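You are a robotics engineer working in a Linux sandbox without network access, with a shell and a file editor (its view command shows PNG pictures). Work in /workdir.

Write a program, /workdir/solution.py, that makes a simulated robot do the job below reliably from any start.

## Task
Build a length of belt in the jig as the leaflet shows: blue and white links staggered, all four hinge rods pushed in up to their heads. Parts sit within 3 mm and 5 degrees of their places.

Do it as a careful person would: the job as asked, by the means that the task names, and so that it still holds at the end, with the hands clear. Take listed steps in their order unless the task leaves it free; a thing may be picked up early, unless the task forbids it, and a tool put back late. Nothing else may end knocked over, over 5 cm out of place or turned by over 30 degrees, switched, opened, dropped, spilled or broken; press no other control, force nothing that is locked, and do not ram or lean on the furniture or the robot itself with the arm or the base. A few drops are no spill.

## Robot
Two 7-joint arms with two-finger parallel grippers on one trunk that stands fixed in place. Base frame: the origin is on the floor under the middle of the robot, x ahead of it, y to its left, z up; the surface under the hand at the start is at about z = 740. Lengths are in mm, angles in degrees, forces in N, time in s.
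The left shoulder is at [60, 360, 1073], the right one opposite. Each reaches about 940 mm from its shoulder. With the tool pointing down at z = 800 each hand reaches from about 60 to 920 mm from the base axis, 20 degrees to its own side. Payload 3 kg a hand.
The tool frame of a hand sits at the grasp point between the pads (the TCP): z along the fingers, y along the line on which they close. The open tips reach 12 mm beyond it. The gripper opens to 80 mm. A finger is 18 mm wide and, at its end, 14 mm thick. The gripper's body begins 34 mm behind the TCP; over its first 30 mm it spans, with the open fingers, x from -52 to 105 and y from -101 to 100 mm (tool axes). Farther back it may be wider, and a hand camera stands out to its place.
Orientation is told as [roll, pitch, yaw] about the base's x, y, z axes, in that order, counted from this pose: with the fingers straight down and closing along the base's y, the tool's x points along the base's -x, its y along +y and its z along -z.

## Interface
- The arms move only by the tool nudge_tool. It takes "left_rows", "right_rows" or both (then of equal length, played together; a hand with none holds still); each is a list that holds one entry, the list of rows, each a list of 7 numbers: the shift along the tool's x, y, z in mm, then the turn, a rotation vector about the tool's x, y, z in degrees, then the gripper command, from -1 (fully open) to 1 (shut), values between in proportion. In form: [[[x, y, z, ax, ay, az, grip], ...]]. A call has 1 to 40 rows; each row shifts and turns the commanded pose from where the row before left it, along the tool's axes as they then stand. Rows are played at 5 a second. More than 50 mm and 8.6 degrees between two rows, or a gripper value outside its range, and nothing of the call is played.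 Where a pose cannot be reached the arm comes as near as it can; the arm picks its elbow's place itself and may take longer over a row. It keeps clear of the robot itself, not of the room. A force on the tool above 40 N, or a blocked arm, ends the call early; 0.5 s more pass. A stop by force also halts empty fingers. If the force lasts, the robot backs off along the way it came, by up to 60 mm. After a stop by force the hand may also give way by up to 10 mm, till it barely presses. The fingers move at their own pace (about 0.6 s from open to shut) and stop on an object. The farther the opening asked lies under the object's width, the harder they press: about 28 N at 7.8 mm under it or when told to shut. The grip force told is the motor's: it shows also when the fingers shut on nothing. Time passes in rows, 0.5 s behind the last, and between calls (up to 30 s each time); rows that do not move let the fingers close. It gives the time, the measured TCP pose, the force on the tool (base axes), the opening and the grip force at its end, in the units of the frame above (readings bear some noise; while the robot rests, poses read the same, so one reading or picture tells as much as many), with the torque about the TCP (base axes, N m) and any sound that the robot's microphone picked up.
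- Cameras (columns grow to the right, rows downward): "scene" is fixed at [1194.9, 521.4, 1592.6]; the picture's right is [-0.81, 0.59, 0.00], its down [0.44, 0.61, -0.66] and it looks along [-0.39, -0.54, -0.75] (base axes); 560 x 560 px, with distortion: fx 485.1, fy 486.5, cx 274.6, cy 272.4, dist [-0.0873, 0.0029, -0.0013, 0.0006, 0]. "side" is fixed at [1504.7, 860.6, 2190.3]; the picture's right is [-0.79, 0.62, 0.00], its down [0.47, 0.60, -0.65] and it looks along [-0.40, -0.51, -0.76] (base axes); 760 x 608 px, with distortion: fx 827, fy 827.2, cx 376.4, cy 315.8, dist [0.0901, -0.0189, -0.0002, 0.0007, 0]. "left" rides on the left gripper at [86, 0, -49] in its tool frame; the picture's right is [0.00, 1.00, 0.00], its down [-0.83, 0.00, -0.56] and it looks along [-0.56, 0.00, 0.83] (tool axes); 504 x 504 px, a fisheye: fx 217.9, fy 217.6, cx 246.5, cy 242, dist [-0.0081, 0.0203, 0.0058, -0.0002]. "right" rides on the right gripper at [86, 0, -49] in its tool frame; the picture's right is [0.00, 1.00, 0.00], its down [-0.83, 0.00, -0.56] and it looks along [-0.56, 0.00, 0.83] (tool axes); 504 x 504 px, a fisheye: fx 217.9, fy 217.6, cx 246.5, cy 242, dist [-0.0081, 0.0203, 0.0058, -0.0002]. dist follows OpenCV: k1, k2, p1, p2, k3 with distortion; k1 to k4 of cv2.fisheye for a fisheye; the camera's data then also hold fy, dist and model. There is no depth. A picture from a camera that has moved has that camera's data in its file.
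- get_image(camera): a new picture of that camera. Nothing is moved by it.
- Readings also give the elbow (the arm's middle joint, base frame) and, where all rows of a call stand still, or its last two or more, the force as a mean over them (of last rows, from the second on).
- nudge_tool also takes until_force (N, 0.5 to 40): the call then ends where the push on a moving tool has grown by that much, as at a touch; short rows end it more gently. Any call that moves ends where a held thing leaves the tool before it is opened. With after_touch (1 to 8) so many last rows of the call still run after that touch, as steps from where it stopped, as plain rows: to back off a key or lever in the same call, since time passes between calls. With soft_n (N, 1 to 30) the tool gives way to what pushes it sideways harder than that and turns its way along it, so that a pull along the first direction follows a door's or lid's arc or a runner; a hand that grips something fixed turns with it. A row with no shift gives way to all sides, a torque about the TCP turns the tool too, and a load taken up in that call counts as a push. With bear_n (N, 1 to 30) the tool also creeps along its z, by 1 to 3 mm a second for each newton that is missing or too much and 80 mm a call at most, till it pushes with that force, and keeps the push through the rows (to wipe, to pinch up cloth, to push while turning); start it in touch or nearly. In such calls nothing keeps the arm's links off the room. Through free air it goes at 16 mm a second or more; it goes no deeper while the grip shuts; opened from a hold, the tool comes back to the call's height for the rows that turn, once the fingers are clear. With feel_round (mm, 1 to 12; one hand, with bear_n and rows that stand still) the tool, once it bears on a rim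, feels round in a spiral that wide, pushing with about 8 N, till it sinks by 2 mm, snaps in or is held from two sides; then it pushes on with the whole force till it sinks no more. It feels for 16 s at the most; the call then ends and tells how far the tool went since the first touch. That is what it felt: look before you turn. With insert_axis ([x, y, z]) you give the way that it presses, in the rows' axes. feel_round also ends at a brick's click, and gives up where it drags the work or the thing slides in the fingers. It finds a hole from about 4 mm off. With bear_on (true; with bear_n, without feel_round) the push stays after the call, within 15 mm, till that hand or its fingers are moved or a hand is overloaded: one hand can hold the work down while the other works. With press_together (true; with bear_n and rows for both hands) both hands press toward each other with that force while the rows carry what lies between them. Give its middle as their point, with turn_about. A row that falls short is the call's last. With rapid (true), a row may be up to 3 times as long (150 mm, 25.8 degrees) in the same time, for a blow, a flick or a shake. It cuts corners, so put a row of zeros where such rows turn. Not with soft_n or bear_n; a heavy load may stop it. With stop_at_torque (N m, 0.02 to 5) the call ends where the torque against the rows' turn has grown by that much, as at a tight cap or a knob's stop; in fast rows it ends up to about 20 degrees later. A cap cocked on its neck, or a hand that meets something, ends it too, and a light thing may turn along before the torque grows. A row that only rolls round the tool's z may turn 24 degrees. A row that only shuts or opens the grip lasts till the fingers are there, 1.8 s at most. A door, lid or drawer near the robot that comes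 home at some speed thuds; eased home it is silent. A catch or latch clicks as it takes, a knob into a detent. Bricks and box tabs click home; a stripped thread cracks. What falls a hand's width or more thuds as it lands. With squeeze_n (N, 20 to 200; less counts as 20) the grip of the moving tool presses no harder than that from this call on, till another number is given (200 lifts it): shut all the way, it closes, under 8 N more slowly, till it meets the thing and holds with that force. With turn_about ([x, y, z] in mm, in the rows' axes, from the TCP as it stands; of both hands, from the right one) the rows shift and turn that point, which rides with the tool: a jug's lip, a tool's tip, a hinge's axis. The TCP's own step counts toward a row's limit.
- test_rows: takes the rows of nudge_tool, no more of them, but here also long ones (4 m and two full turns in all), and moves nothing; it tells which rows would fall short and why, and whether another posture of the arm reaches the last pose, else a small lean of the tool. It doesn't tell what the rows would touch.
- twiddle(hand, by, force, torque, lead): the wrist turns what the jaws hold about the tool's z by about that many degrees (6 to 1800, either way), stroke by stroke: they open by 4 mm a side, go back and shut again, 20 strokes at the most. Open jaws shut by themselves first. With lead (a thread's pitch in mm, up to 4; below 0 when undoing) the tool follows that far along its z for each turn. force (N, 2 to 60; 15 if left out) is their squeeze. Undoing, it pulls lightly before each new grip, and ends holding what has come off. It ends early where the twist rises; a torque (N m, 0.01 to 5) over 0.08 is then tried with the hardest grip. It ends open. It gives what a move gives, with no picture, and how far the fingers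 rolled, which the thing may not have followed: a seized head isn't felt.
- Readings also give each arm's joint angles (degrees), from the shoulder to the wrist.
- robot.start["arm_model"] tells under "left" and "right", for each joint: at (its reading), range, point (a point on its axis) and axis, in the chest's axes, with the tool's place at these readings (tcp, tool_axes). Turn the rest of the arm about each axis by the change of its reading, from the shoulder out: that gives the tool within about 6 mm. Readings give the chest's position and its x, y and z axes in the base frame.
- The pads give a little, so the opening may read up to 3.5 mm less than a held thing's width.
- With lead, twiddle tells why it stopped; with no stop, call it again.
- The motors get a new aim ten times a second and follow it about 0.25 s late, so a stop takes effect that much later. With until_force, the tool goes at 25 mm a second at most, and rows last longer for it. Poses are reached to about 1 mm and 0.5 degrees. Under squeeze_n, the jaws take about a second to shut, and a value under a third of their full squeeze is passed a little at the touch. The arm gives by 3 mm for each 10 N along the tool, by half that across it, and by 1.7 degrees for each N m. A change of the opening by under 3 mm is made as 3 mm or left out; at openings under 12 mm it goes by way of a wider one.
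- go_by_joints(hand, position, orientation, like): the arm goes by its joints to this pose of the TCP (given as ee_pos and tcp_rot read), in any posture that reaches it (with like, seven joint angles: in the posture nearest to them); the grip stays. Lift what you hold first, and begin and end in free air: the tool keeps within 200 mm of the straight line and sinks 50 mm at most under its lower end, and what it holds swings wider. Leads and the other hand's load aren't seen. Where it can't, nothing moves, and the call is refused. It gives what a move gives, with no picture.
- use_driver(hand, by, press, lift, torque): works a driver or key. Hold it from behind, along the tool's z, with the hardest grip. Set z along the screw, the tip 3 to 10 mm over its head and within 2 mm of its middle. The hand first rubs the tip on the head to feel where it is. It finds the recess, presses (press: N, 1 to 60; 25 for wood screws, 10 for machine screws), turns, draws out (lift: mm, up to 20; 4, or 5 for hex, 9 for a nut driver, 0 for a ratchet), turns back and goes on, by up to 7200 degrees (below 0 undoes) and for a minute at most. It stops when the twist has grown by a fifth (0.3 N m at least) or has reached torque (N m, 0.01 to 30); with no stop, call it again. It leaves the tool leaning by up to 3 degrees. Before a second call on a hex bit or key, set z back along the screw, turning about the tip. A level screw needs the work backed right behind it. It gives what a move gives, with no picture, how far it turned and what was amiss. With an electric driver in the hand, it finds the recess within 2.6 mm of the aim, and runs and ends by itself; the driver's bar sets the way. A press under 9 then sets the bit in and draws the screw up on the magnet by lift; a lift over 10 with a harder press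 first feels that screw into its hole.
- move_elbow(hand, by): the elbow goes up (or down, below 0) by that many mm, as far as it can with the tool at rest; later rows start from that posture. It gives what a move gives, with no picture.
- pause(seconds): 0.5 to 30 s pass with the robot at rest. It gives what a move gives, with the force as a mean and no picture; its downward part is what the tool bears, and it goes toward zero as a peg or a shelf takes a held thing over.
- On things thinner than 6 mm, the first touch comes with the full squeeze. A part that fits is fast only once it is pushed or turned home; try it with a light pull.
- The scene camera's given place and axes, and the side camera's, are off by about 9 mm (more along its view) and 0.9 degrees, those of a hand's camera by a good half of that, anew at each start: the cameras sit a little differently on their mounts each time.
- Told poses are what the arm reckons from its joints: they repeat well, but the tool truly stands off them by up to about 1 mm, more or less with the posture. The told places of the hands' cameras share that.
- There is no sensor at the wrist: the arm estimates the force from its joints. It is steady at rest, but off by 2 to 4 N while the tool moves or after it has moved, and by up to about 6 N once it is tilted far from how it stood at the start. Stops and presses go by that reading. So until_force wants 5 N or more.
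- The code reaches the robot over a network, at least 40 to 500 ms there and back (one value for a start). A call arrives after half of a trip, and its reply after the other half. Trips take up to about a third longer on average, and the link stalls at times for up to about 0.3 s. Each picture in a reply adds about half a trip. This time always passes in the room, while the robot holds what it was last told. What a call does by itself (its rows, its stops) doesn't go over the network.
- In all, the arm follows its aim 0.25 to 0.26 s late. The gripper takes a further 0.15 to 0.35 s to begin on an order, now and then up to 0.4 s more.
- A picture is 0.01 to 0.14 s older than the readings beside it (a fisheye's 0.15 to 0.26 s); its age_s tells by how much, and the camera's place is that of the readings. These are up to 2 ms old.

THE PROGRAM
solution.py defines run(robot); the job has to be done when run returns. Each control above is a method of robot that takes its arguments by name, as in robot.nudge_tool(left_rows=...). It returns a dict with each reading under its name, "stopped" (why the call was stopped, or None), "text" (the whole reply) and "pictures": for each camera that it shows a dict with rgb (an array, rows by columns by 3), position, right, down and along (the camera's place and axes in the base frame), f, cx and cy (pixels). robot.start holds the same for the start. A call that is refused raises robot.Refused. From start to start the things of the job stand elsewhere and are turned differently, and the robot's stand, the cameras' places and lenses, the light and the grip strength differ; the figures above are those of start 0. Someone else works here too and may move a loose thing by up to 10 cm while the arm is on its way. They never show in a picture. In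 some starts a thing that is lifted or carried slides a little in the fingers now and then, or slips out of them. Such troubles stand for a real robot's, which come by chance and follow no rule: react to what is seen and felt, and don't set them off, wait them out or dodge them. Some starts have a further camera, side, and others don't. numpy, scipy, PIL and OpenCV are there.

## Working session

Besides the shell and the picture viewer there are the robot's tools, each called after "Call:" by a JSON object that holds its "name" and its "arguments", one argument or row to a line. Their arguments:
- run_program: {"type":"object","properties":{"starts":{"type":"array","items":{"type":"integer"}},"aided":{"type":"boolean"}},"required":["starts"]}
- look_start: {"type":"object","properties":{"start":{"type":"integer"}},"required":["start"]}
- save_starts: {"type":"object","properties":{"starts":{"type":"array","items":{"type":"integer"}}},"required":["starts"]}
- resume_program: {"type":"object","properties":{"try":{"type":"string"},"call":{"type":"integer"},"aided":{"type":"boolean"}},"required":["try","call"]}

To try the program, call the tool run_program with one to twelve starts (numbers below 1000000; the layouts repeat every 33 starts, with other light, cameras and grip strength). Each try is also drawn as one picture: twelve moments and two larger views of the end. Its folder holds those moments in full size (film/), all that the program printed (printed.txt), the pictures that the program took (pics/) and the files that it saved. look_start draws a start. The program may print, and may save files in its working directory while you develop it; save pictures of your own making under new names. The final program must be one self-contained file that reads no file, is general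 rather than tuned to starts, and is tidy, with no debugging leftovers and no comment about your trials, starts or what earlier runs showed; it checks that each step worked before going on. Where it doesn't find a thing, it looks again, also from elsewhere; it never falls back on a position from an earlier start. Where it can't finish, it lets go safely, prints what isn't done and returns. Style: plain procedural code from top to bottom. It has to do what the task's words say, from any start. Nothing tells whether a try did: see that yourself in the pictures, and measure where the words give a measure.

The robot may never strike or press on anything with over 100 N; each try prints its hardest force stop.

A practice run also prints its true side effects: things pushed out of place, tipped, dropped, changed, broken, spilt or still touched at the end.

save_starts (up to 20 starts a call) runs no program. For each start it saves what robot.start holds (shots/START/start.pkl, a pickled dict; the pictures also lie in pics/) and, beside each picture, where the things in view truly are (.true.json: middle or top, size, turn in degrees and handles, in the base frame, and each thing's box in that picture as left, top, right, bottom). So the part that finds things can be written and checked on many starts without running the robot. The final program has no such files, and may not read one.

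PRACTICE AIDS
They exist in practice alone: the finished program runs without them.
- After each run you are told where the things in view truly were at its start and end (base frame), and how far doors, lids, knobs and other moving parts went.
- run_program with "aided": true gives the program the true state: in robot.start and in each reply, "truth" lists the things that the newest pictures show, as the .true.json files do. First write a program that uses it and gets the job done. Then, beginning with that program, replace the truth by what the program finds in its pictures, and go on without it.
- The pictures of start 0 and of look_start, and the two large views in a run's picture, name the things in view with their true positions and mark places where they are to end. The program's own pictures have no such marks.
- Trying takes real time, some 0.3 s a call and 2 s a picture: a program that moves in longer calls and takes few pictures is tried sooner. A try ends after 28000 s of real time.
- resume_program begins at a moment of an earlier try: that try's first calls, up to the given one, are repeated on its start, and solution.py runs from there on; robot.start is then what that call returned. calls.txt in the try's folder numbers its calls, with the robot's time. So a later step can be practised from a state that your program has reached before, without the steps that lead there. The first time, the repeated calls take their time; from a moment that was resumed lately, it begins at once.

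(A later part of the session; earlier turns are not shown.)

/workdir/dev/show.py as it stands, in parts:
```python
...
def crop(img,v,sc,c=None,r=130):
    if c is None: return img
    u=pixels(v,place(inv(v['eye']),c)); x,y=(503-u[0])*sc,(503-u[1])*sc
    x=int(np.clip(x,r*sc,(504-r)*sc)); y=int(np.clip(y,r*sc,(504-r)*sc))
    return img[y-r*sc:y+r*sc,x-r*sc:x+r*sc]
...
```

Call:
{"name": "run_program", "arguments": {
  "starts": [582,583,584,585,586,587,588,589,590,591,592,593],
  "aided": false
}}

```text
start 582: the program ran to its end; ended at 878 s after 485 calls; force stops 0; side effects: none; picture: runs/056_start582/film.png
truly, at the start (base frame, mm): long belt link middle [447.0, 141.0, 754.0], turned -117.0 degrees; short belt link middle [439.0, 280.0, 754.0], turned -121.0 degrees; long belt link middle [855.0, 360.0, 754.0], turned -15.0 degrees; short belt link middle [596.0, 401.0, 754.0], turned -122.0 degrees; long belt link middle [692.0, 255.0, 754.0], turned -86.0 degrees; short belt link middle [694.0, 397.0, 754.0], turned -148.0 degrees; long belt link middle [403.0, -357.0, 754.0], turned -66.0 degrees; short belt link middle [424.0, -93.0, 754.0], turned -173.0 degrees; hinge rod middle [608.0, -250.0, 759.0], turned -108.0 degrees; hinge rod middle [640.0, -261.0, 759.0], turned -108.0 degrees; hinge rod middle [672.0, -271.0, 759.0], turned -108.0 degrees; hinge rod middle [704.0, -282.0, 759.0], turned -108.0 degrees; rod rest middle [658.0, -260.0, 750.0], turned -108.0 degrees
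truly, at the end (base frame, mm): long belt link middle [583.0, 56.0, 784.0], turned -90.0 degrees; short belt link middle [659.0, -19.0, 784.0], turned -89.0 degrees; long belt link middle [659.0, 56.0, 784.0], turned -90.0 degrees; short belt link middle [583.0, -19.0, 784.0], turned -90.0 degrees; long belt link middle [620.0, 6.0, 784.0], turned -90.0 degrees; short belt link middle [696.0, 81.0, 784.0], turned 90.0 degrees; long belt link middle [697.0, 6.0, 784.0], turned -89.0 degrees; short belt link middle [621.0, 81.0, 784.0], turned 90.0 degrees; hinge rod middle [640.0, 23.0, 776.0], turned -90.0 degrees; hinge rod middle [601.0, 23.0, 776.0], turned -90.0 degrees; hinge rod middle [678.0, 23.0, 776.0], turned -89.0 degrees; hinge rod middle [716.0, 23.0, 776.0], turned -89.0 degrees

start 583: the program ran to its end; ended at 1013 s after 549 calls; force stops 0; side effects: none; picture: runs/056_start583/film.png
truly, at the start (base frame, mm): long belt link middle [497.0, 143.0, 754.0], turned 133.0 degrees; short belt link middle [701.0, 315.0, 754.0], turned -156.0 degrees; long belt link middle [667.0, 193.0, 754.0], turned -71.0 degrees; short belt link middle [625.0, 469.0, 754.0], turned 66.0 degrees; long belt link middle [546.0, 289.0, 754.0], turned -92.0 degrees; short belt link middle [919.0, 288.0, 754.0], turned -38.0 degrees; long belt link middle [459.0, -168.0, 754.0], turned -66.0 degrees; short belt link middle [470.0, 21.0, 754.0], turned 77.0 degrees; hinge rod middle [618.0, -316.0, 759.0], turned -96.0 degrees; hinge rod middle [652.0, -320.0, 759.0], turned -96.0 degrees; hinge rod middle [686.0, -324.0, 759.0], turned -96.0 degrees; hinge rod middle [719.0, -327.0, 759.0], turned -96.0 degrees; rod rest middle [669.0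, -316.0, 750.0], turned -96.0 degrees
truly, at the end (base frame, mm): long belt link middle [658.0, 56.0, 784.0], turned 90.0 degrees; short belt link middle [658.0, -19.0, 784.0], turned 90.0 degrees; long belt link middle [583.0, 56.0, 784.0], turned -90.0 degrees; short belt link middle [583.0, -19.0, 784.0], turned -90.0 degrees; long belt link middle [696.0, 6.0, 784.0], turned -89.0 degrees; short belt link middle [697.0, 81.0, 784.0], turned -90.0 degrees; long belt link middle [620.0, 6.0, 784.0], turned -90.0 degrees; short belt link middle [620.0, 81.0, 784.0], turned 90.0 degrees; hinge rod middle [601.0, 23.0, 776.0], turned -90.0 degrees; hinge rod middle [639.0, 23.0, 776.0], turned -90.0 degrees; hinge rod middle [677.0, 23.0, 776.0], turned -90.0 degrees; hinge rod middle [716.0, 23.0, 776.0], turned -89.0 degrees; rod rest middle [670.0, -316.0, 750.0], turned -96.0 degrees

start 584: the program ran to its end; ended at 741 s after 478 calls; force stops 0; side effects: none; picture: runs/056_start584/film.png
truly, at the start (base frame, mm): long belt link middle [734.0, -319.0, 754.0], turned 26.0 degrees; short belt link middle [590.0, -390.0, 754.0], turned -131.0 degrees; long belt link middle [604.0, -273.0, 754.0], turned -152.0 degrees; short belt link middle [456.0, -394.0, 754.0], turned -13.0 degrees; long belt link middle [785.0, -485.0, 754.0], turned 94.0 degrees; short belt link middle [591.0, -543.0, 754.0], turned -111.0 degrees; long belt link middle [586.0, 85.0, 754.0], turned -52.0 degrees; short belt link middle [819.0, 1.0, 754.0], turned 173.0 degrees; hinge rod middle [711.0, 237.0, 759.0], turned 63.0 degrees; hinge rod middle [681.0, 252.0, 759.0], turned 63.0 degrees; hinge rod middle [651.0, 268.0, 759.0], turned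 63.0 degrees; hinge rod middle [621.0, 284.0, 759.0], turned 63.0 degrees; rod rest middle [663.0, 255.0, 750.0], turned 63.0 degrees; belt leaflet middle [409.0, -96.0, 873.0], turned 93.0 degrees
truly, at the end (base frame, mm): long belt link middle [680.0, -106.0, 784.0], turned 90.0 degrees; short belt link middle [680.0, -181.0, 784.0], turned -90.0 degrees; long belt link middle [718.0, -156.0, 784.0], turned -90.0 degrees; short belt link middle [642.0, -81.0, 784.0], turned -90.0 degrees; long belt link middle [642.0, -156.0, 784.0], turned 90.0 degrees; short belt link middle [718.0, -81.0, 784.0], turned -90.0 degrees; long belt link middle [603.0, -106.0, 784.0], turned -89.0 degrees; short belt link middle [604.0, -181.0, 784.0], turned 90.0 degrees; hinge rod middle [584.0, -123.0, 776.0], turned 91.0 degrees; hinge rod middle [622.0, -123.0, 776.0], turned 91.0 degrees; hinge rod middle [661.0, -123.0, 776.0], turned 90.0 degrees; hinge rod middle [699.0, -122.0, 776.0], turned 90.0 degrees

start 585: the program ran to its end; ended at 773 s after 516 calls; force stops 0; side effects: none; picture: runs/056_start585/film.png
truly, at the start (base frame, mm): long belt link middle [862.0, -290.0, 754.0], turned 54.0 degrees; short belt link middle [873.0, -142.0, 754.0], turned -91.0 degrees; long belt link middle [843.0, 128.0, 754.0], turned 155.0 degrees; short belt link middle [722.0, -181.0, 754.0], turned -88.0 degrees; long belt link middle [548.0, -146.0, 754.0], turned 14.0 degrees; short belt link middle [528.0, -271.0, 754.0], turned 60.0 degrees; long belt link middle [425.0, 302.0, 754.0], turned 105.0 degrees; short belt link middle [849.0, 224.0, 754.0], turned -140.0 degrees; hinge rod middle [717.0, 377.0, 759.0], turned 99.0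 degrees; hinge rod middle [684.0, 371.0, 759.0], turned 99.0 degrees; hinge rod middle [650.0, 366.0, 759.0], turned 99.0 degrees; hinge rod middle [617.0, 361.0, 759.0], turned 99.0 degrees; belt leaflet middle [353.0, -60.0, 873.0], turned 88.0 degrees; rod rest middle [668.0, 363.0, 750.0], turned 99.0 degrees
truly, at the end (base frame, mm): long belt link middle [603.0, 44.0, 784.0], turned 91.0 degrees; short belt link middle [679.0, -31.0, 784.0], turned -90.0 degrees; long belt link middle [642.0, -6.0, 784.0], turned 90.0 degrees; short belt link middle [717.0, 69.0, 784.0], turned -90.0 degrees; long belt link middle [717.0, -6.0, 784.0], turned 90.0 degrees; short belt link middle [642.0, 69.0, 784.0], turned 90.0 degrees; long belt link middle [680.0, 44.0, 784.0], turned 90.0 degrees; short belt link middle [603.0, -31.0, 784.0], turned 90.0 degrees; hinge rod middle [584.0, 27.0, 776.0], turned 91.0 degrees; hinge rod middle [623.0, 28.0, 776.0], turned 90.0 degrees; hinge rod middle [661.0, 28.0, 776.0], turned 90.0 degrees; hinge rod middle [699.0, 28.0, 776.0], turned 90.0 degrees; rod rest middle [668.0, 363.0, 750.0], turned 99.0 degrees

start 586: the program ran to its end; ended at 772 s after 516 calls; force stops 0; side effects: none; picture: runs/056_start586/film.png
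truly, at the start (base frame, mm): long belt link middle [643.0, -141.0, 754.0], turned -168.0 degrees; short belt link middle [600.0, -277.0, 754.0], turned 134.0 degrees; long belt link middle [738.0, -366.0, 754.0], turned 22.0 degrees; short belt link middle [814.0, -156.0, 754.0], turned -11.0 degrees; long belt link middle [532.0, -120.0, 754.0], turned 87.0 degrees; short belt link middle [725.0, -232.0, 754.0], turned 55.0 degrees; long belt link middle [641.0, 462.0, 754.0], turned 173.0 degrees; short belt link middle [854.0, 125.0, 754.0], turned 71.0 degrees; hinge rod middle [850.0, 300.0, 759.0], turned 107.0 degrees; hinge rod middle [817.0, 290.0, 759.0], turned 107.0 degrees; hinge rod middle [785.0, 280.0, 759.0], turned 107.0 degrees; hinge rod middle [752.0, 270.0, 759.0], turned 107.0 degrees; belt leaflet middle [373.0, -23.0, 873.0], turned 85.0 degrees
truly, at the end (base frame, mm): long belt link middle [717.0, -6.0, 784.0], turned -90.0 degrees; short belt link middle [717.0, 69.0, 784.0], turned 90.0 degrees; long belt link middle [602.0, 44.0, 784.0], turned 90.0 degrees; short belt link middle [603.0, -31.0, 784.0], turned 90.0 degrees; long belt link middle [641.0, -6.0, 784.0], turned 90.0 degrees; short belt link middle [679.0, -31.0, 784.0], turned 90.0 degrees; long belt link middle [680.0, 44.0, 784.0], turned 90.0 degrees; short belt link middle [641.0, 69.0, 784.0], turned 90.0 degrees; hinge rod middle [584.0, 27.0, 776.0], turned 90.0 degrees; hinge rod middle [622.0, 27.0, 776.0], turned 90.0 degrees; hinge rod middle [661.0, 28.0, 776.0], turned 90.0 degrees; hinge rod middle [699.0, 28.0, 776.0], turned 90.0 degrees

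start 587: the program ran to its end; ended at 769 s after 539 calls; force stops 0; side effects: none; picture: runs/056_start587/film.png
truly, at the start (base frame, mm): long belt link middle [720.0, 170.0, 754.0], turned -43.0 degrees; short belt link middle [586.0, -188.0, 754.0], turned 179.0 degrees; long belt link middle [810.0, -289.0, 754.0], turned -25.0 degrees; short belt link middle [814.0, -139.0, 754.0], turned -8.0 degrees; long belt link middle [602.0, 186.0, 754.0], turned -95.0 degrees; short belt link middle [625.0, -424.0, 754.0], turned 102.0 degrees; long belt link middle [549.0, 329.0, 754.0], turned 76.0 degrees; short belt link middle [873.0, 207.0, 754.0], turned 69.0 degrees; hinge rod middle [801.0, 381.0, 759.0], turned 79.0 degrees; hinge rod middle [768.0, 388.0, 759.0], turned 79.0 degrees; hinge rod middle [734.0, 394.0, 759.0], turned 79.0 degrees; hinge rod middle [701.0, 401.0, 759.0], turned 79.0 degrees; belt leaflet middle [359.0, -24.0, 873.0], turned 95.0 degrees; rod rest middle [750.0, 385.0, 750.0], turned 79.0 degrees
truly, at the end (base frame, mm): long belt link middle [718.0, -6.0, 784.0], turned -90.0 degrees; short belt link middle [680.0, -31.0, 784.0], turned 90.0 degrees; long belt link middle [603.0, 44.0, 784.0], turned -89.0 degrees; short belt link middle [603.0, -31.0, 784.0], turned 90.0 degrees; long belt link middle [680.0, 44.0, 784.0], turned -89.0 degrees; short belt link middle [718.0, 69.0, 784.0], turned 90.0 degrees; long belt link middle [641.0, -6.0, 784.0], turned 90.0 degrees; short belt link middle [641.0, 69.0, 784.0], turned 91.0 degrees; hinge rod middle [584.0, 27.0, 776.0], turned 91.0 degrees; hinge rod middle [622.0, 27.0, 776.0], turned 91.0 degrees; hinge rod middle [660.0, 27.0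, 776.0], turned 90.0 degrees; hinge rod middle [699.0, 27.0, 776.0], turned 90.0 degrees

start 588: the program ran to its end; ended at 899 s after 490 calls; force stops 0; side effects: none; picture: runs/056_start588/film.png
truly, at the start (base frame, mm): long belt link middle [544.0, 135.0, 754.0], turned 23.0 degrees; short belt link middle [463.0, 326.0, 754.0], turned 100.0 degrees; long belt link middle [722.0, 486.0, 754.0], turned -35.0 degrees; short belt link middle [555.0, 250.0, 754.0], turned -148.0 degrees; long belt link middle [835.0, 334.0, 754.0], turned 9.0 degrees; short belt link middle [847.0, 474.0, 754.0], turned 9.0 degrees; long belt link middle [638.0, -56.0, 754.0], turned 47.0 degrees; short belt link middle [888.0, 59.0, 754.0], turned 24.0 degrees; hinge rod middle [528.0, -238.0, 759.0], turned -77.0 degrees; hinge rod middle [561.0, -231.0, 759.0], turned -77.0 degrees; hinge rod middle [594.0, -223.0, 759.0], turned -77.0 degrees; hinge rod middle [628.0, -215.0, 759.0], turned -77.0 degrees; rod rest middle [577.0, -221.0, 750.0], turned -77.0 degrees
truly, at the end (base frame, mm): long belt link middle [682.0, 156.0, 784.0], turned -90.0 degrees; short belt link middle [759.0, 81.0, 784.0], turned 92.0 degrees; long belt link middle [758.0, 156.0, 784.0], turned -90.0 degrees; short belt link middle [682.0, 81.0, 784.0], turned 90.0 degrees; long belt link middle [797.0, 106.0, 784.0], turned 91.0 degrees; short belt link middle [796.0, 181.0, 784.0], turned -90.0 degrees; long belt link middle [720.0, 106.0, 784.0], turned -90.0 degrees; short belt link middle [721.0, 181.0, 784.0], turned 90.0 degrees; hinge rod middle [701.0, 123.0, 776.0], turned -90.0 degrees; hinge rod middle [740.0, 123.0, 776.0], turned -90.0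 degrees; hinge rod middle [778.0, 123.0, 776.0], turned -89.0 degrees; hinge rod middle [816.0, 122.0, 776.0], turned -90.0 degrees

start 589: the program ran to its end; ended at 694 s after 485 calls; force stops 0; side effects: none; picture: runs/056_start589/film.png
truly, at the start (base frame, mm): long belt link middle [398.0, -63.0, 754.0], turned 31.0 degrees; short belt link middle [742.0, 149.0, 754.0], turned -171.0 degrees; long belt link middle [682.0, -176.0, 754.0], turned -51.0 degrees; short belt link middle [774.0, 368.0, 754.0], turned -111.0 degrees; long belt link middle [545.0, 161.0, 754.0], turned 132.0 degrees; short belt link middle [718.0, 240.0, 754.0], turned 30.0 degrees; long belt link middle [761.0, -380.0, 754.0], turned -89.0 degrees; short belt link middle [384.0, -289.0, 754.0], turned 3.0 degrees; hinge rod middle [519.0, -381.0, 759.0], turned -64.0 degrees; hinge rod middle [549.0, -366.0, 759.0], turned -64.0 degrees; hinge rod middle [580.0, -351.0, 759.0], turned -64.0 degrees; hinge rod middle [611.0, -336.0, 759.0], turned -64.0 degrees; rod rest middle [562.0, -353.0, 750.0], turned -64.0 degrees
truly, at the end (base frame, mm): long belt link middle [532.0, 6.0, 784.0], turned 90.0 degrees; short belt link middle [646.0, 31.0, 784.0], turned 90.0 degrees; long belt link middle [570.0, -44.0, 784.0], turned -90.0 degrees; short belt link middle [570.0, 31.0, 784.0], turned 90.0 degrees; long belt link middle [608.0, 6.0, 784.0], turned 90.0 degrees; short belt link middle [532.0, -69.0, 784.0], turned -90.0 degrees; long belt link middle [646.0, -44.0, 784.0], turned -89.0 degrees; short belt link middle [608.0, -69.0, 784.0], turned -90.0 degrees; hinge rod middle [551.0, -27.0, 776.0], turned -90.0 degrees; hinge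 rod middle [589.0, -27.0, 776.0], turned -90.0 degrees; hinge rod middle [627.0, -28.0, 776.0], turned -90.0 degrees; hinge rod middle [666.0, -27.0, 776.0], turned -89.0 degrees; rod rest middle [562.0, -353.0, 750.0], turned -64.0 degrees

start 590: the program ran to its end; ended at 955 s after 522 calls; force stops 0; side effects: none; picture: runs/056_start590/film.png
truly, at the start (base frame, mm): long belt link middle [549.0, 23.0, 754.0], turned 122.0 degrees; short belt link middle [632.0, 379.0, 754.0], turned 49.0 degrees; long belt link middle [297.0, 358.0, 754.0], turned -140.0 degrees; short belt link middle [425.0, 211.0, 754.0], turned -2.0 degrees; long belt link middle [482.0, 452.0, 754.0], turned -162.0 degrees; short belt link middle [721.0, 394.0, 754.0], turned 41.0 degrees; long belt link middle [785.0, -256.0, 754.0], turned 54.0 degrees; short belt link middle [411.0, 33.0, 754.0], turned -23.0 degrees; hinge rod middle [460.0, -192.0, 759.0], turned -84.0 degrees; hinge rod middle [493.0, -189.0, 759.0], turned -84.0 degrees; hinge rod middle [527.0, -185.0, 759.0], turned -84.0 degrees; hinge rod middle [561.0, -182.0, 759.0], turned -84.0 degrees; rod rest middle [510.0, -181.0, 750.0], turned -84.0 degrees; belt leaflet middle [905.0, 71.0, 873.0], turned -90.0 degrees
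truly, at the end (base frame, mm): long belt link middle [533.0, 206.0, 784.0], turned 90.0 degrees; short belt link middle [571.0, 231.0, 784.0], turned -90.0 degrees; long belt link middle [571.0, 156.0, 784.0], turned -89.0 degrees; short belt link middle [609.0, 131.0, 784.0], turned -89.0 degrees; long belt link middle [609.0, 206.0, 784.0], turned -90.0 degrees; short belt link middle [646.0, 231.0, 784.0], turned -90.0 degrees; long belt link middle [647.0, 156.0, 784.0], turned 90.0 degrees; short belt link middle [533.0, 131.0, 784.0], turned -90.0 degrees; hinge rod middle [666.0, 173.0, 776.0], turned -89.0 degrees; hinge rod middle [628.0, 173.0, 776.0], turned -89.0 degrees; hinge rod middle [552.0, 173.0, 776.0], turned -90.0 degrees; hinge rod middle [590.0, 172.0, 776.0], turned -90.0 degrees

start 591: the program ran to its end; ended at 796 s after 491 calls; force stops 0; side effects: none; picture: runs/056_start591/film.png
truly, at the start (base frame, mm): long belt link middle [557.0, 199.0, 754.0], turned 179.0 degrees; short belt link middle [795.0, 260.0, 754.0], turned -135.0 degrees; long belt link middle [913.0, 224.0, 754.0], turned -161.0 degrees; short belt link middle [717.0, 370.0, 754.0], turned -143.0 degrees; long belt link middle [516.0, 20.0, 754.0], turned 50.0 degrees; short belt link middle [594.0, 384.0, 754.0], turned 141.0 degrees; long belt link middle [705.0, -247.0, 754.0], turned 81.0 degrees; short belt link middle [574.0, -162.0, 754.0], turned -8.0 degrees; hinge rod middle [492.0, -332.0, 759.0], turned -63.0 degrees; hinge rod middle [523.0, -317.0, 759.0], turned -63.0 degrees; hinge rod middle [553.0, -302.0, 759.0], turned -63.0 degrees; hinge rod middle [583.0, -286.0, 759.0], turned -63.0 degrees; rod rest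 middle [535.0, -304.0, 750.0], turned -63.0 degrees
truly, at the end (base frame, mm): long belt link middle [671.0, -44.0, 784.0], turned -90.0 degrees; short belt link middle [747.0, 31.0, 784.0], turned 90.0 degrees; long belt link middle [747.0, -44.0, 784.0], turned 91.0 degrees; short belt link middle [671.0, 31.0, 784.0], turned 90.0 degrees; long belt link middle [633.0, 6.0, 784.0], turned -90.0 degrees; short belt link middle [633.0, -69.0, 784.0], turned 91.0 degrees; long belt link middle [709.0, 6.0, 784.0], turned 90.0 degrees; short belt link middle [709.0, -69.0, 784.0], turned 90.0 degrees; hinge rod middle [652.0, -27.0, 776.0], turned -89.0 degrees; hinge rod middle [690.0, -27.0, 776.0], turned -90.0 degrees; hinge rod middle [728.0, -27.0, 776.0], turned -90.0 degrees; hinge rod middle [767.0, -27.0, 776.0], turned -89.0 degrees; rod rest middle [535.0, -304.0, 750.0], turned -63.0 degrees

start 592: the program ran to its end; ended at 774 s after 491 calls; force stops 0; side effects: none; picture: runs/056_start592/film.png
truly, at the start (base frame, mm): long belt link middle [753.0, -303.0, 754.0], turned -164.0 degrees; short belt link middle [736.0, -430.0, 754.0], turned 1.0 degrees; long belt link middle [671.0, -554.0, 754.0], turned -93.0 degrees; short belt link middle [590.0, -301.0, 754.0], turned -139.0 degrees; long belt link middle [556.0, -160.0, 754.0], turned -99.0 degrees; short belt link middle [885.0, -231.0, 754.0], turned -170.0 degrees; long belt link middle [765.0, 35.0, 754.0], turned -179.0 degrees; short belt link middle [470.0, 147.0, 754.0], turned -163.0 degrees; hinge rod middle [820.0, 230.0, 759.0], turned 127.0 degrees; hinge rod middle [793.0, 210.0, 759.0], turned 127.0 degrees; hinge rod middle [766.0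, 189.0, 759.0], turned 127.0 degrees; hinge rod middle [739.0, 168.0, 759.0], turned 127.0 degrees; belt leaflet middle [399.0, -171.0, 873.0], turned 92.0 degrees; rod rest middle [783.0, 195.0, 750.0], turned 127.0 degrees
truly, at the end (base frame, mm): long belt link middle [692.0, -156.0, 784.0], turned -90.0 degrees; short belt link middle [730.0, -181.0, 784.0], turned 90.0 degrees; long belt link middle [730.0, -106.0, 784.0], turned -90.0 degrees; short belt link middle [768.0, -81.0, 784.0], turned -90.0 degrees; long belt link middle [768.0, -156.0, 784.0], turned -90.0 degrees; short belt link middle [654.0, -181.0, 784.0], turned 90.0 degrees; long belt link middle [654.0, -106.0, 784.0], turned 91.0 degrees; short belt link middle [692.0, -81.0, 784.0], turned -90.0 degrees; hinge rod middle [634.0, -123.0, 776.0], turned 91.0 degrees; hinge rod middle [673.0, -122.0, 776.0], turned 90.0 degrees; hinge rod middle [748.0, -123.0, 776.0], turned 90.0 degrees; hinge rod middle [711.0, -122.0, 776.0], turned 90.0 degrees; belt leaflet middle [399.0, -171.0, 873.0], turned 92.0 degrees

start 593: the program ran to its end; ended at 719 s after 483 calls; force stops 0; side effects: none; picture: runs/056_start593/film.png
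truly, at the start (base frame, mm): long belt link middle [386.0, 65.0, 754.0], turned -129.0 degrees; short belt link middle [358.0, 243.0, 754.0], turned 171.0 degrees; long belt link middle [573.0, 225.0, 754.0], turned -102.0 degrees; short belt link middle [363.0, 315.0, 754.0], turned 4.0 degrees; long belt link middle [530.0, 458.0, 754.0], turned 43.0 degrees; short belt link middle [722.0, 219.0, 754.0], turned 160.0 degrees; long belt link middle [694.0, -109.0, 754.0], turned -52.0 degrees; short belt link middle [539.0, -104.0, 754.0], turned 63.0 degrees; hinge rod middle [445.0, -319.0, 759.0], turned -69.0 degrees; hinge rod middle [476.0, -307.0, 759.0], turned -69.0 degrees; hinge rod middle [508.0, -294.0, 759.0], turned -69.0 degrees; hinge rod middle [540.0, -282.0, 759.0], turned -69.0 degrees; rod rest middle [490.0, -295.0, 750.0], turned -69.0 degrees; belt leaflet middle [905.0, -33.0, 873.0], turned -90.0 degrees
truly, at the end (base frame, mm): long belt link middle [533.0, 106.0, 784.0], turned -90.0 degrees; short belt link middle [610.0, 31.0, 784.0], turned -90.0 degrees; long belt link middle [572.0, 56.0, 784.0], turned 90.0 degrees; short belt link middle [648.0, 131.0, 784.0], turned 90.0 degrees; long belt link middle [648.0, 56.0, 784.0], turned -90.0 degrees; short belt link middle [571.0, 131.0, 784.0], turned 90.0 degrees; long belt link middle [610.0, 106.0, 784.0], turned -90.0 degrees; short belt link middle [533.0, 31.0, 784.0], turned 91.0 degrees; hinge rod middle [552.0, 73.0, 776.0], turned -90.0 degrees; hinge rod middle [591.0, 73.0, 776.0], turned -90.0 degrees; hinge rod middle [629.0, 73.0, 776.0], turned -90.0 degrees; hinge rod middle [666.0, 73.0, 776.0], turned -90.0 degrees; rod rest middle [490.0, -295.0, 750.0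], turned -69.0 degrees
```

```bash
cd /workdir; cmp solution.py dev/bak14/solution_final6.py && echo same; for d in runs/056_*; do echo "$d printed=$(wc -c < $d/printed.txt) $(cat $d/printed.txt | head -3)"; done; ls runs/056_start582 runs/056_start582/film; head -5 runs/056_start582/calls.txt; python3 -c "
from PIL import Image; import glob
for f in sorted(glob.glob('runs/056_start582/film/*')): 
    try: print(f, Image.open(f).size)
    except Exception as e: print(f,'-')"
```

```text
same
runs/056_start582 printed=0 
runs/056_start583 printed=0 
runs/056_start584 printed=0 
runs/056_start585 printed=0 
runs/056_start586 printed=0 
runs/056_start587 printed=0 
runs/056_start588 printed=0 
runs/056_start589 printed=0 
runs/056_start590 printed=0 
runs/056_start591 printed=0 
runs/056_start592 printed=0 
runs/056_start593 printed=0 
runs/056_start582:
calls.txt
film
film.png
pics
printed.txt
solution.py

runs/056_start582/film:
00_0s.png
01_36s.png
02_62s.png
03_120s.png
04_168s.png
05_214s.png
06_296s.png
07_368s.png
08_508s.png
09_704s.png
10_781s.png
11_878s.png
1 1.0 s nudge_tool
2 3.2 s go_by_joints
3 4.7 s nudge_tool
4 5.9 s nudge_tool
5 8.0 s go_by_joints
runs/056_start582/film/00_0s.png (640, 400)
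runs/056_start582/film/01_36s.png (640, 400)
runs/056_start582/film/02_62s.png (640, 400)
runs/056_start582/film/03_120s.png (640, 400)
runs/056_start582/film/04_168s.png (640, 400)
runs/056_start582/film/05_214s.png (640, 400)
runs/056_start582/film/06_296s.png (640, 400)
runs/056_start582/film/07_368s.png (640, 400)
runs/056_start582/film/08_508s.png (640, 400)
runs/056_start582/film/09_704s.png (640, 400)
runs/056_start582/film/10_781s.png (640, 400)
runs/056_start582/film/11_878s.png (640, 400)
```

View /workdir/runs/056_start582/film.png

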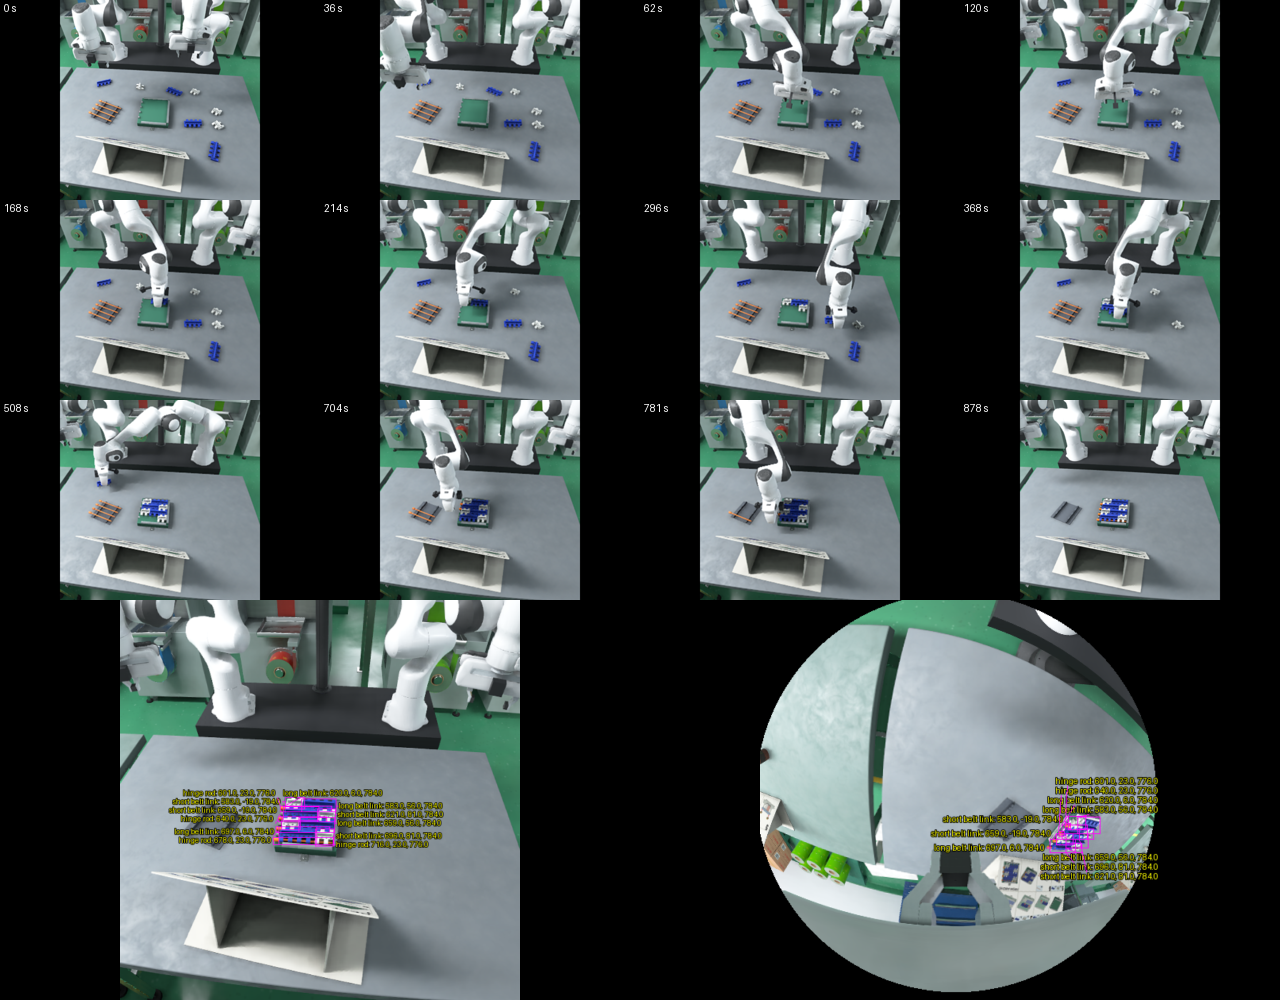

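```bash
cd /workdir; python3 - <<'E'
from PIL import Image, ImageDraw; import glob, numpy as np
for name,ss in (('a',range(582,588)),('b',range(588,594))):
    M=Image.new('RGB',(3*600,6*300))
    for r,s in enumerate(ss):
        fs=sorted(glob.glob(f'runs/056_start{s}/film/*.png'))
        a,b=(Image.open(f).convert('RGB').crop((120,130,520,330)).resize((600,300),Image.LANCZOS) for f in (fs[0],fs[-1]))
        M.paste(a,(0,300*r)); M.paste(b,(600,300*r)); M.paste(Image.blend(a,b,.5),(1200,300*r))
        ImageDraw.Draw(M).text((4,300*r+4),str(s),fill=(255,255,0))
    M.save(f'/tmp/cmp_{name}.png')
E
```

```text
(no output)
```

View /tmp/cmp_a.png

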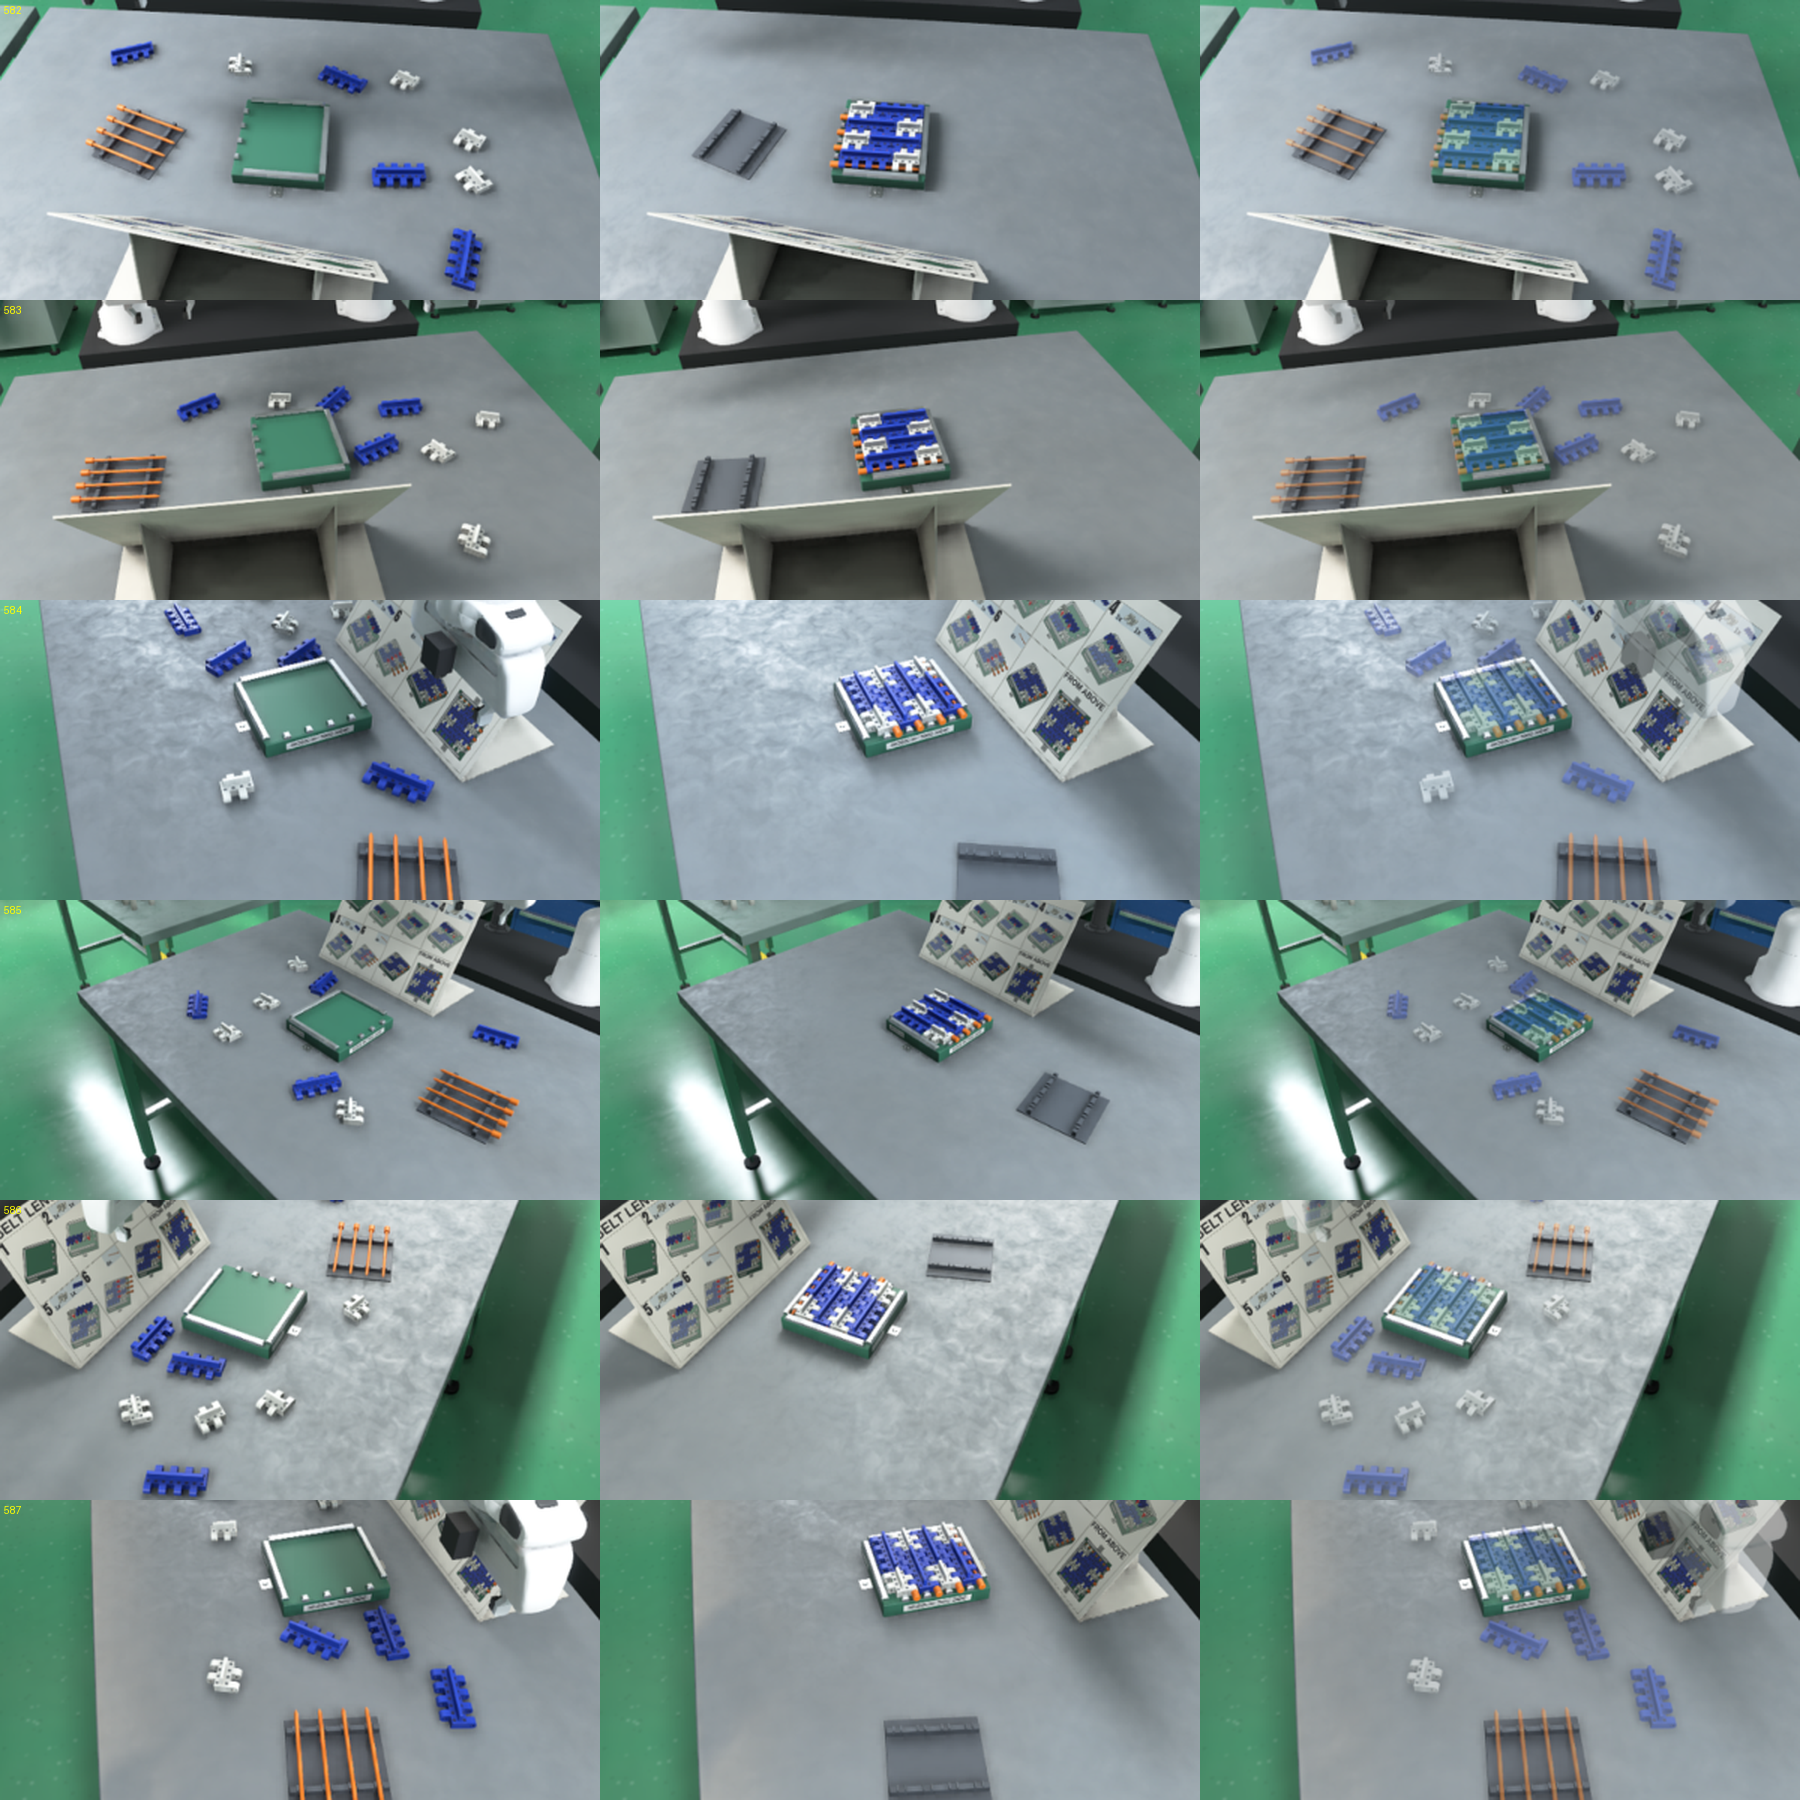

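View /tmp/cmp_b.png

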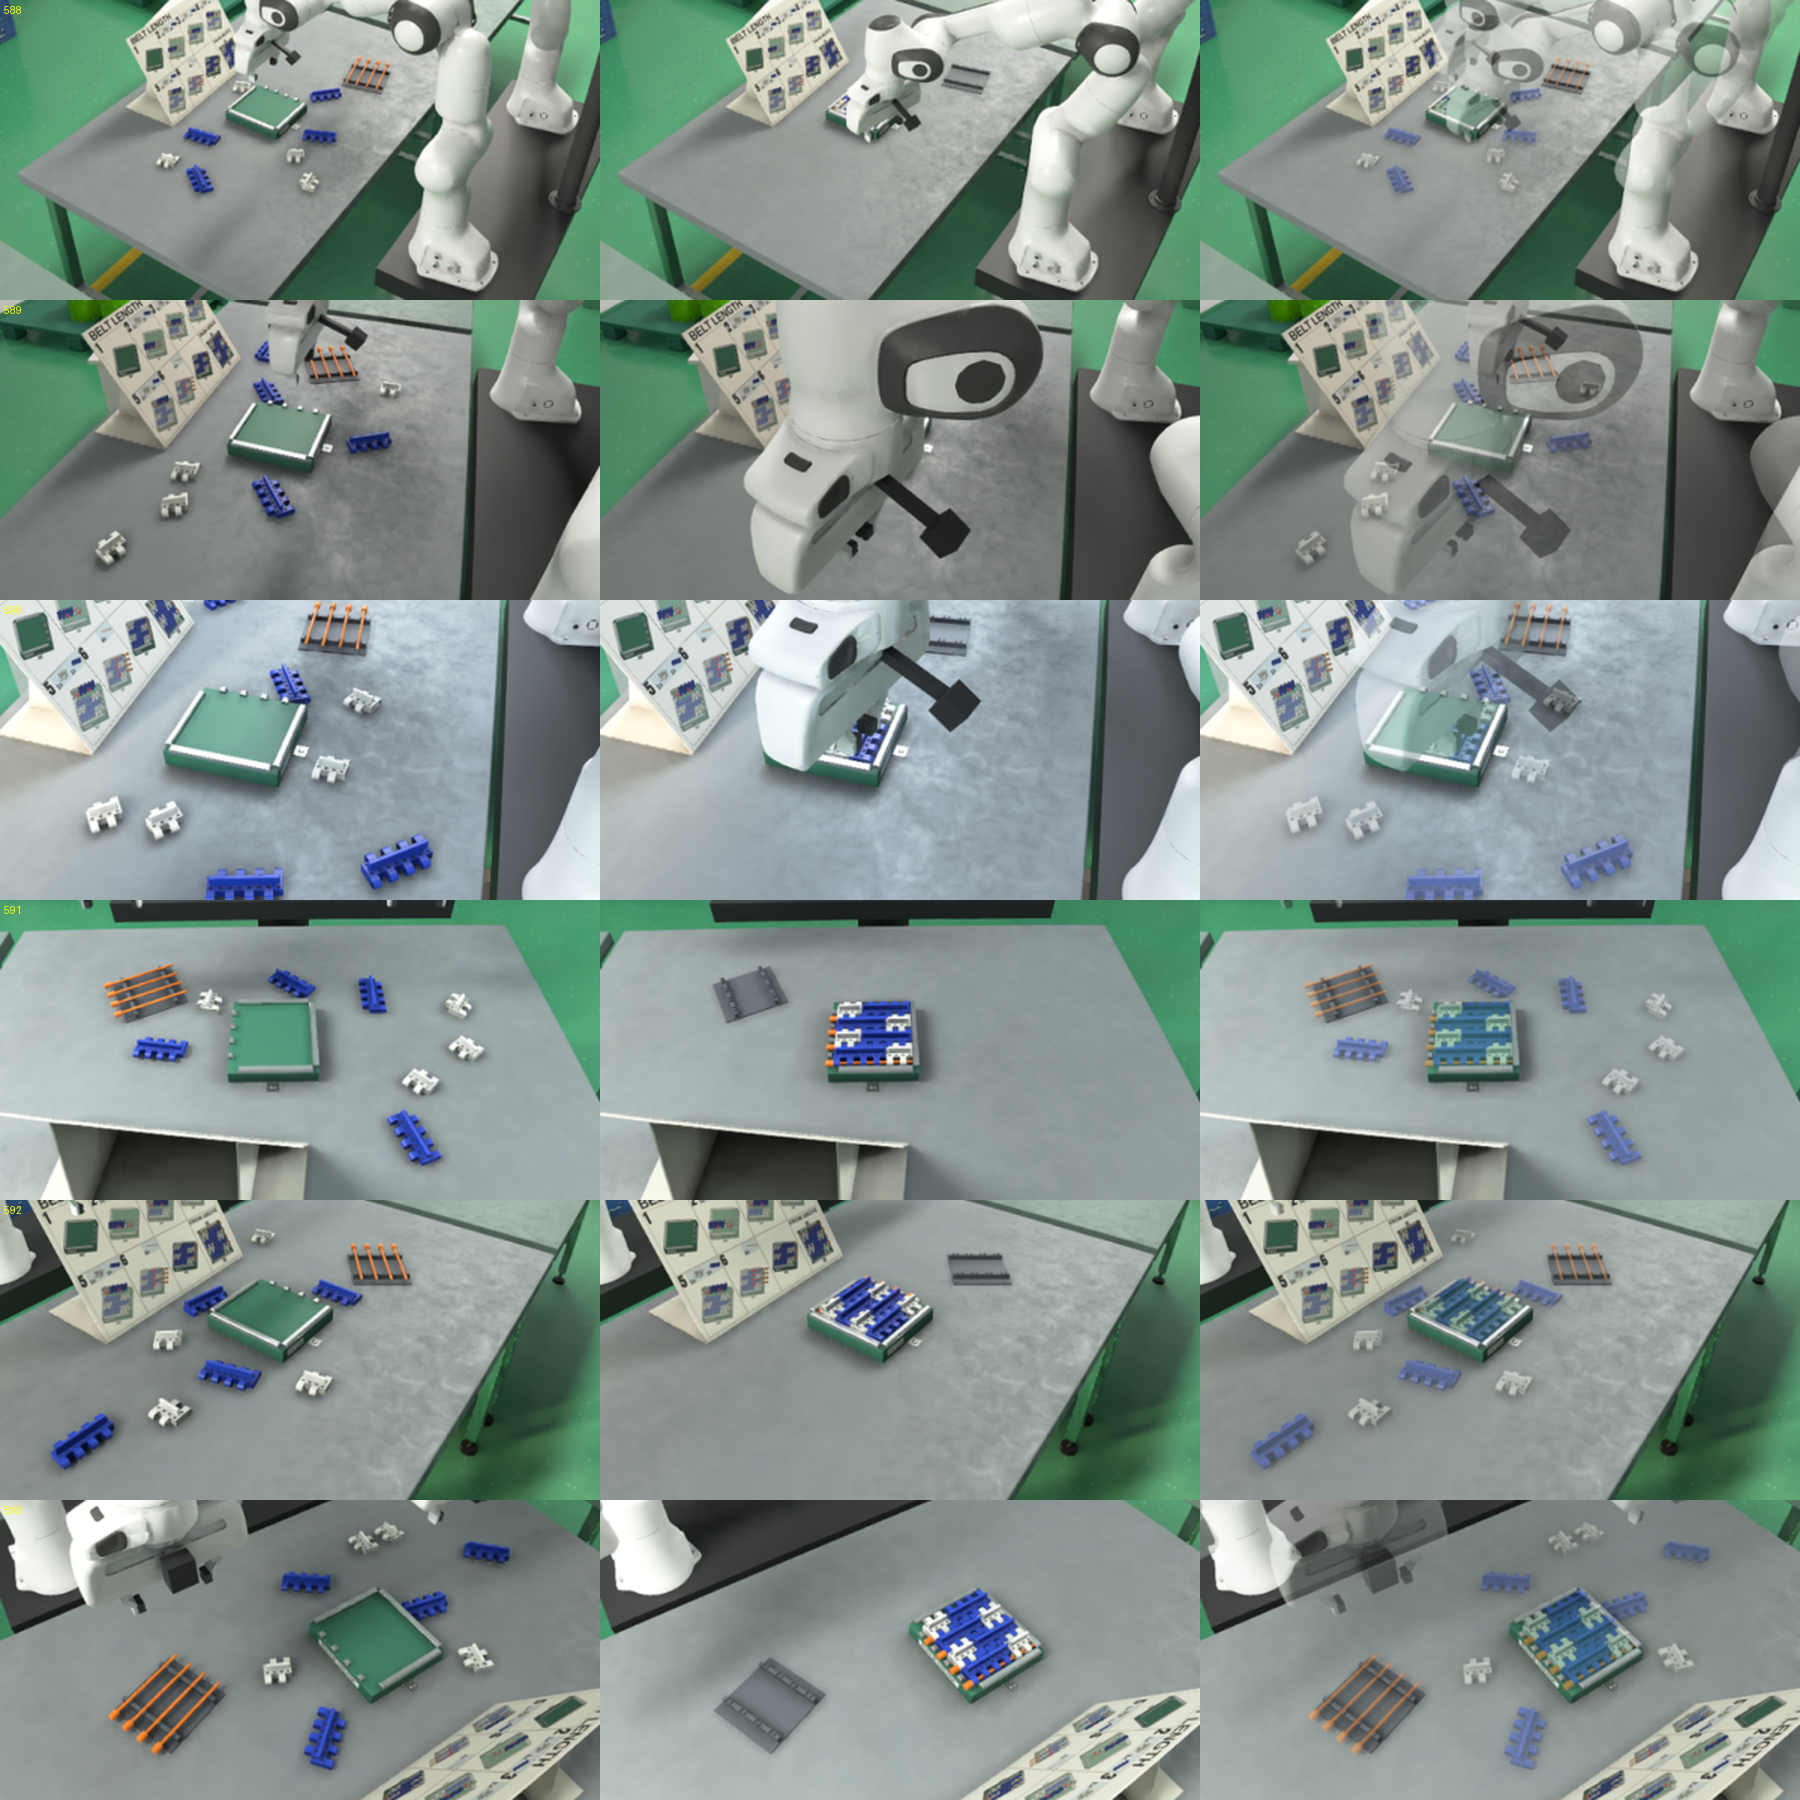

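```bash
cd /workdir; cat runs/056_*/calls.txt | awk '{$1="";$2="";$3="";print}' | sort | uniq -c; ls runs/056_start583/pics | head -8; for d in runs/056_*; do echo $d $(ls $d/pics/*.png 2>/dev/null | wc -l) $(grep -c get_image $d/calls.txt); done; f=$(ls runs/056_start583/pics/*.json | sed -n 20p); echo $f; cat $f
```

```text
    874    get_image
    994    go_by_joints
   4176    nudge_tool
000_left.json
000_left.png
000_right.json
000_right.png
000_scene.json
000_scene.png
000_side.json
000_side.png
runs/056_start582 72 68
runs/056_start583 86 82
runs/056_start584 74 70
runs/056_start585 76 72
runs/056_start586 76 72
runs/056_start587 82 78
runs/056_start588 78 74
runs/056_start589 76 72
runs/056_start590 77 73
runs/056_start591 75 71
runs/056_start592 76 72
runs/056_start593 74 70
runs/056_start583/pics/126_left.json
{"position": [582.3, 140.8, 893.3], "right": [1.0, 0.0013, 0.011], "down": [-0.005, -0.8298, 0.5581], "along": [0.0099, -0.5581, -0.8297], "f": 217.9, "cx": 246.5, "cy": 242.0, "fy": 217.6, "dist": [-0.0081, 0.0203, 0.0058, -0.0002], "model": "fisheye", "age_s": 0.163}
```

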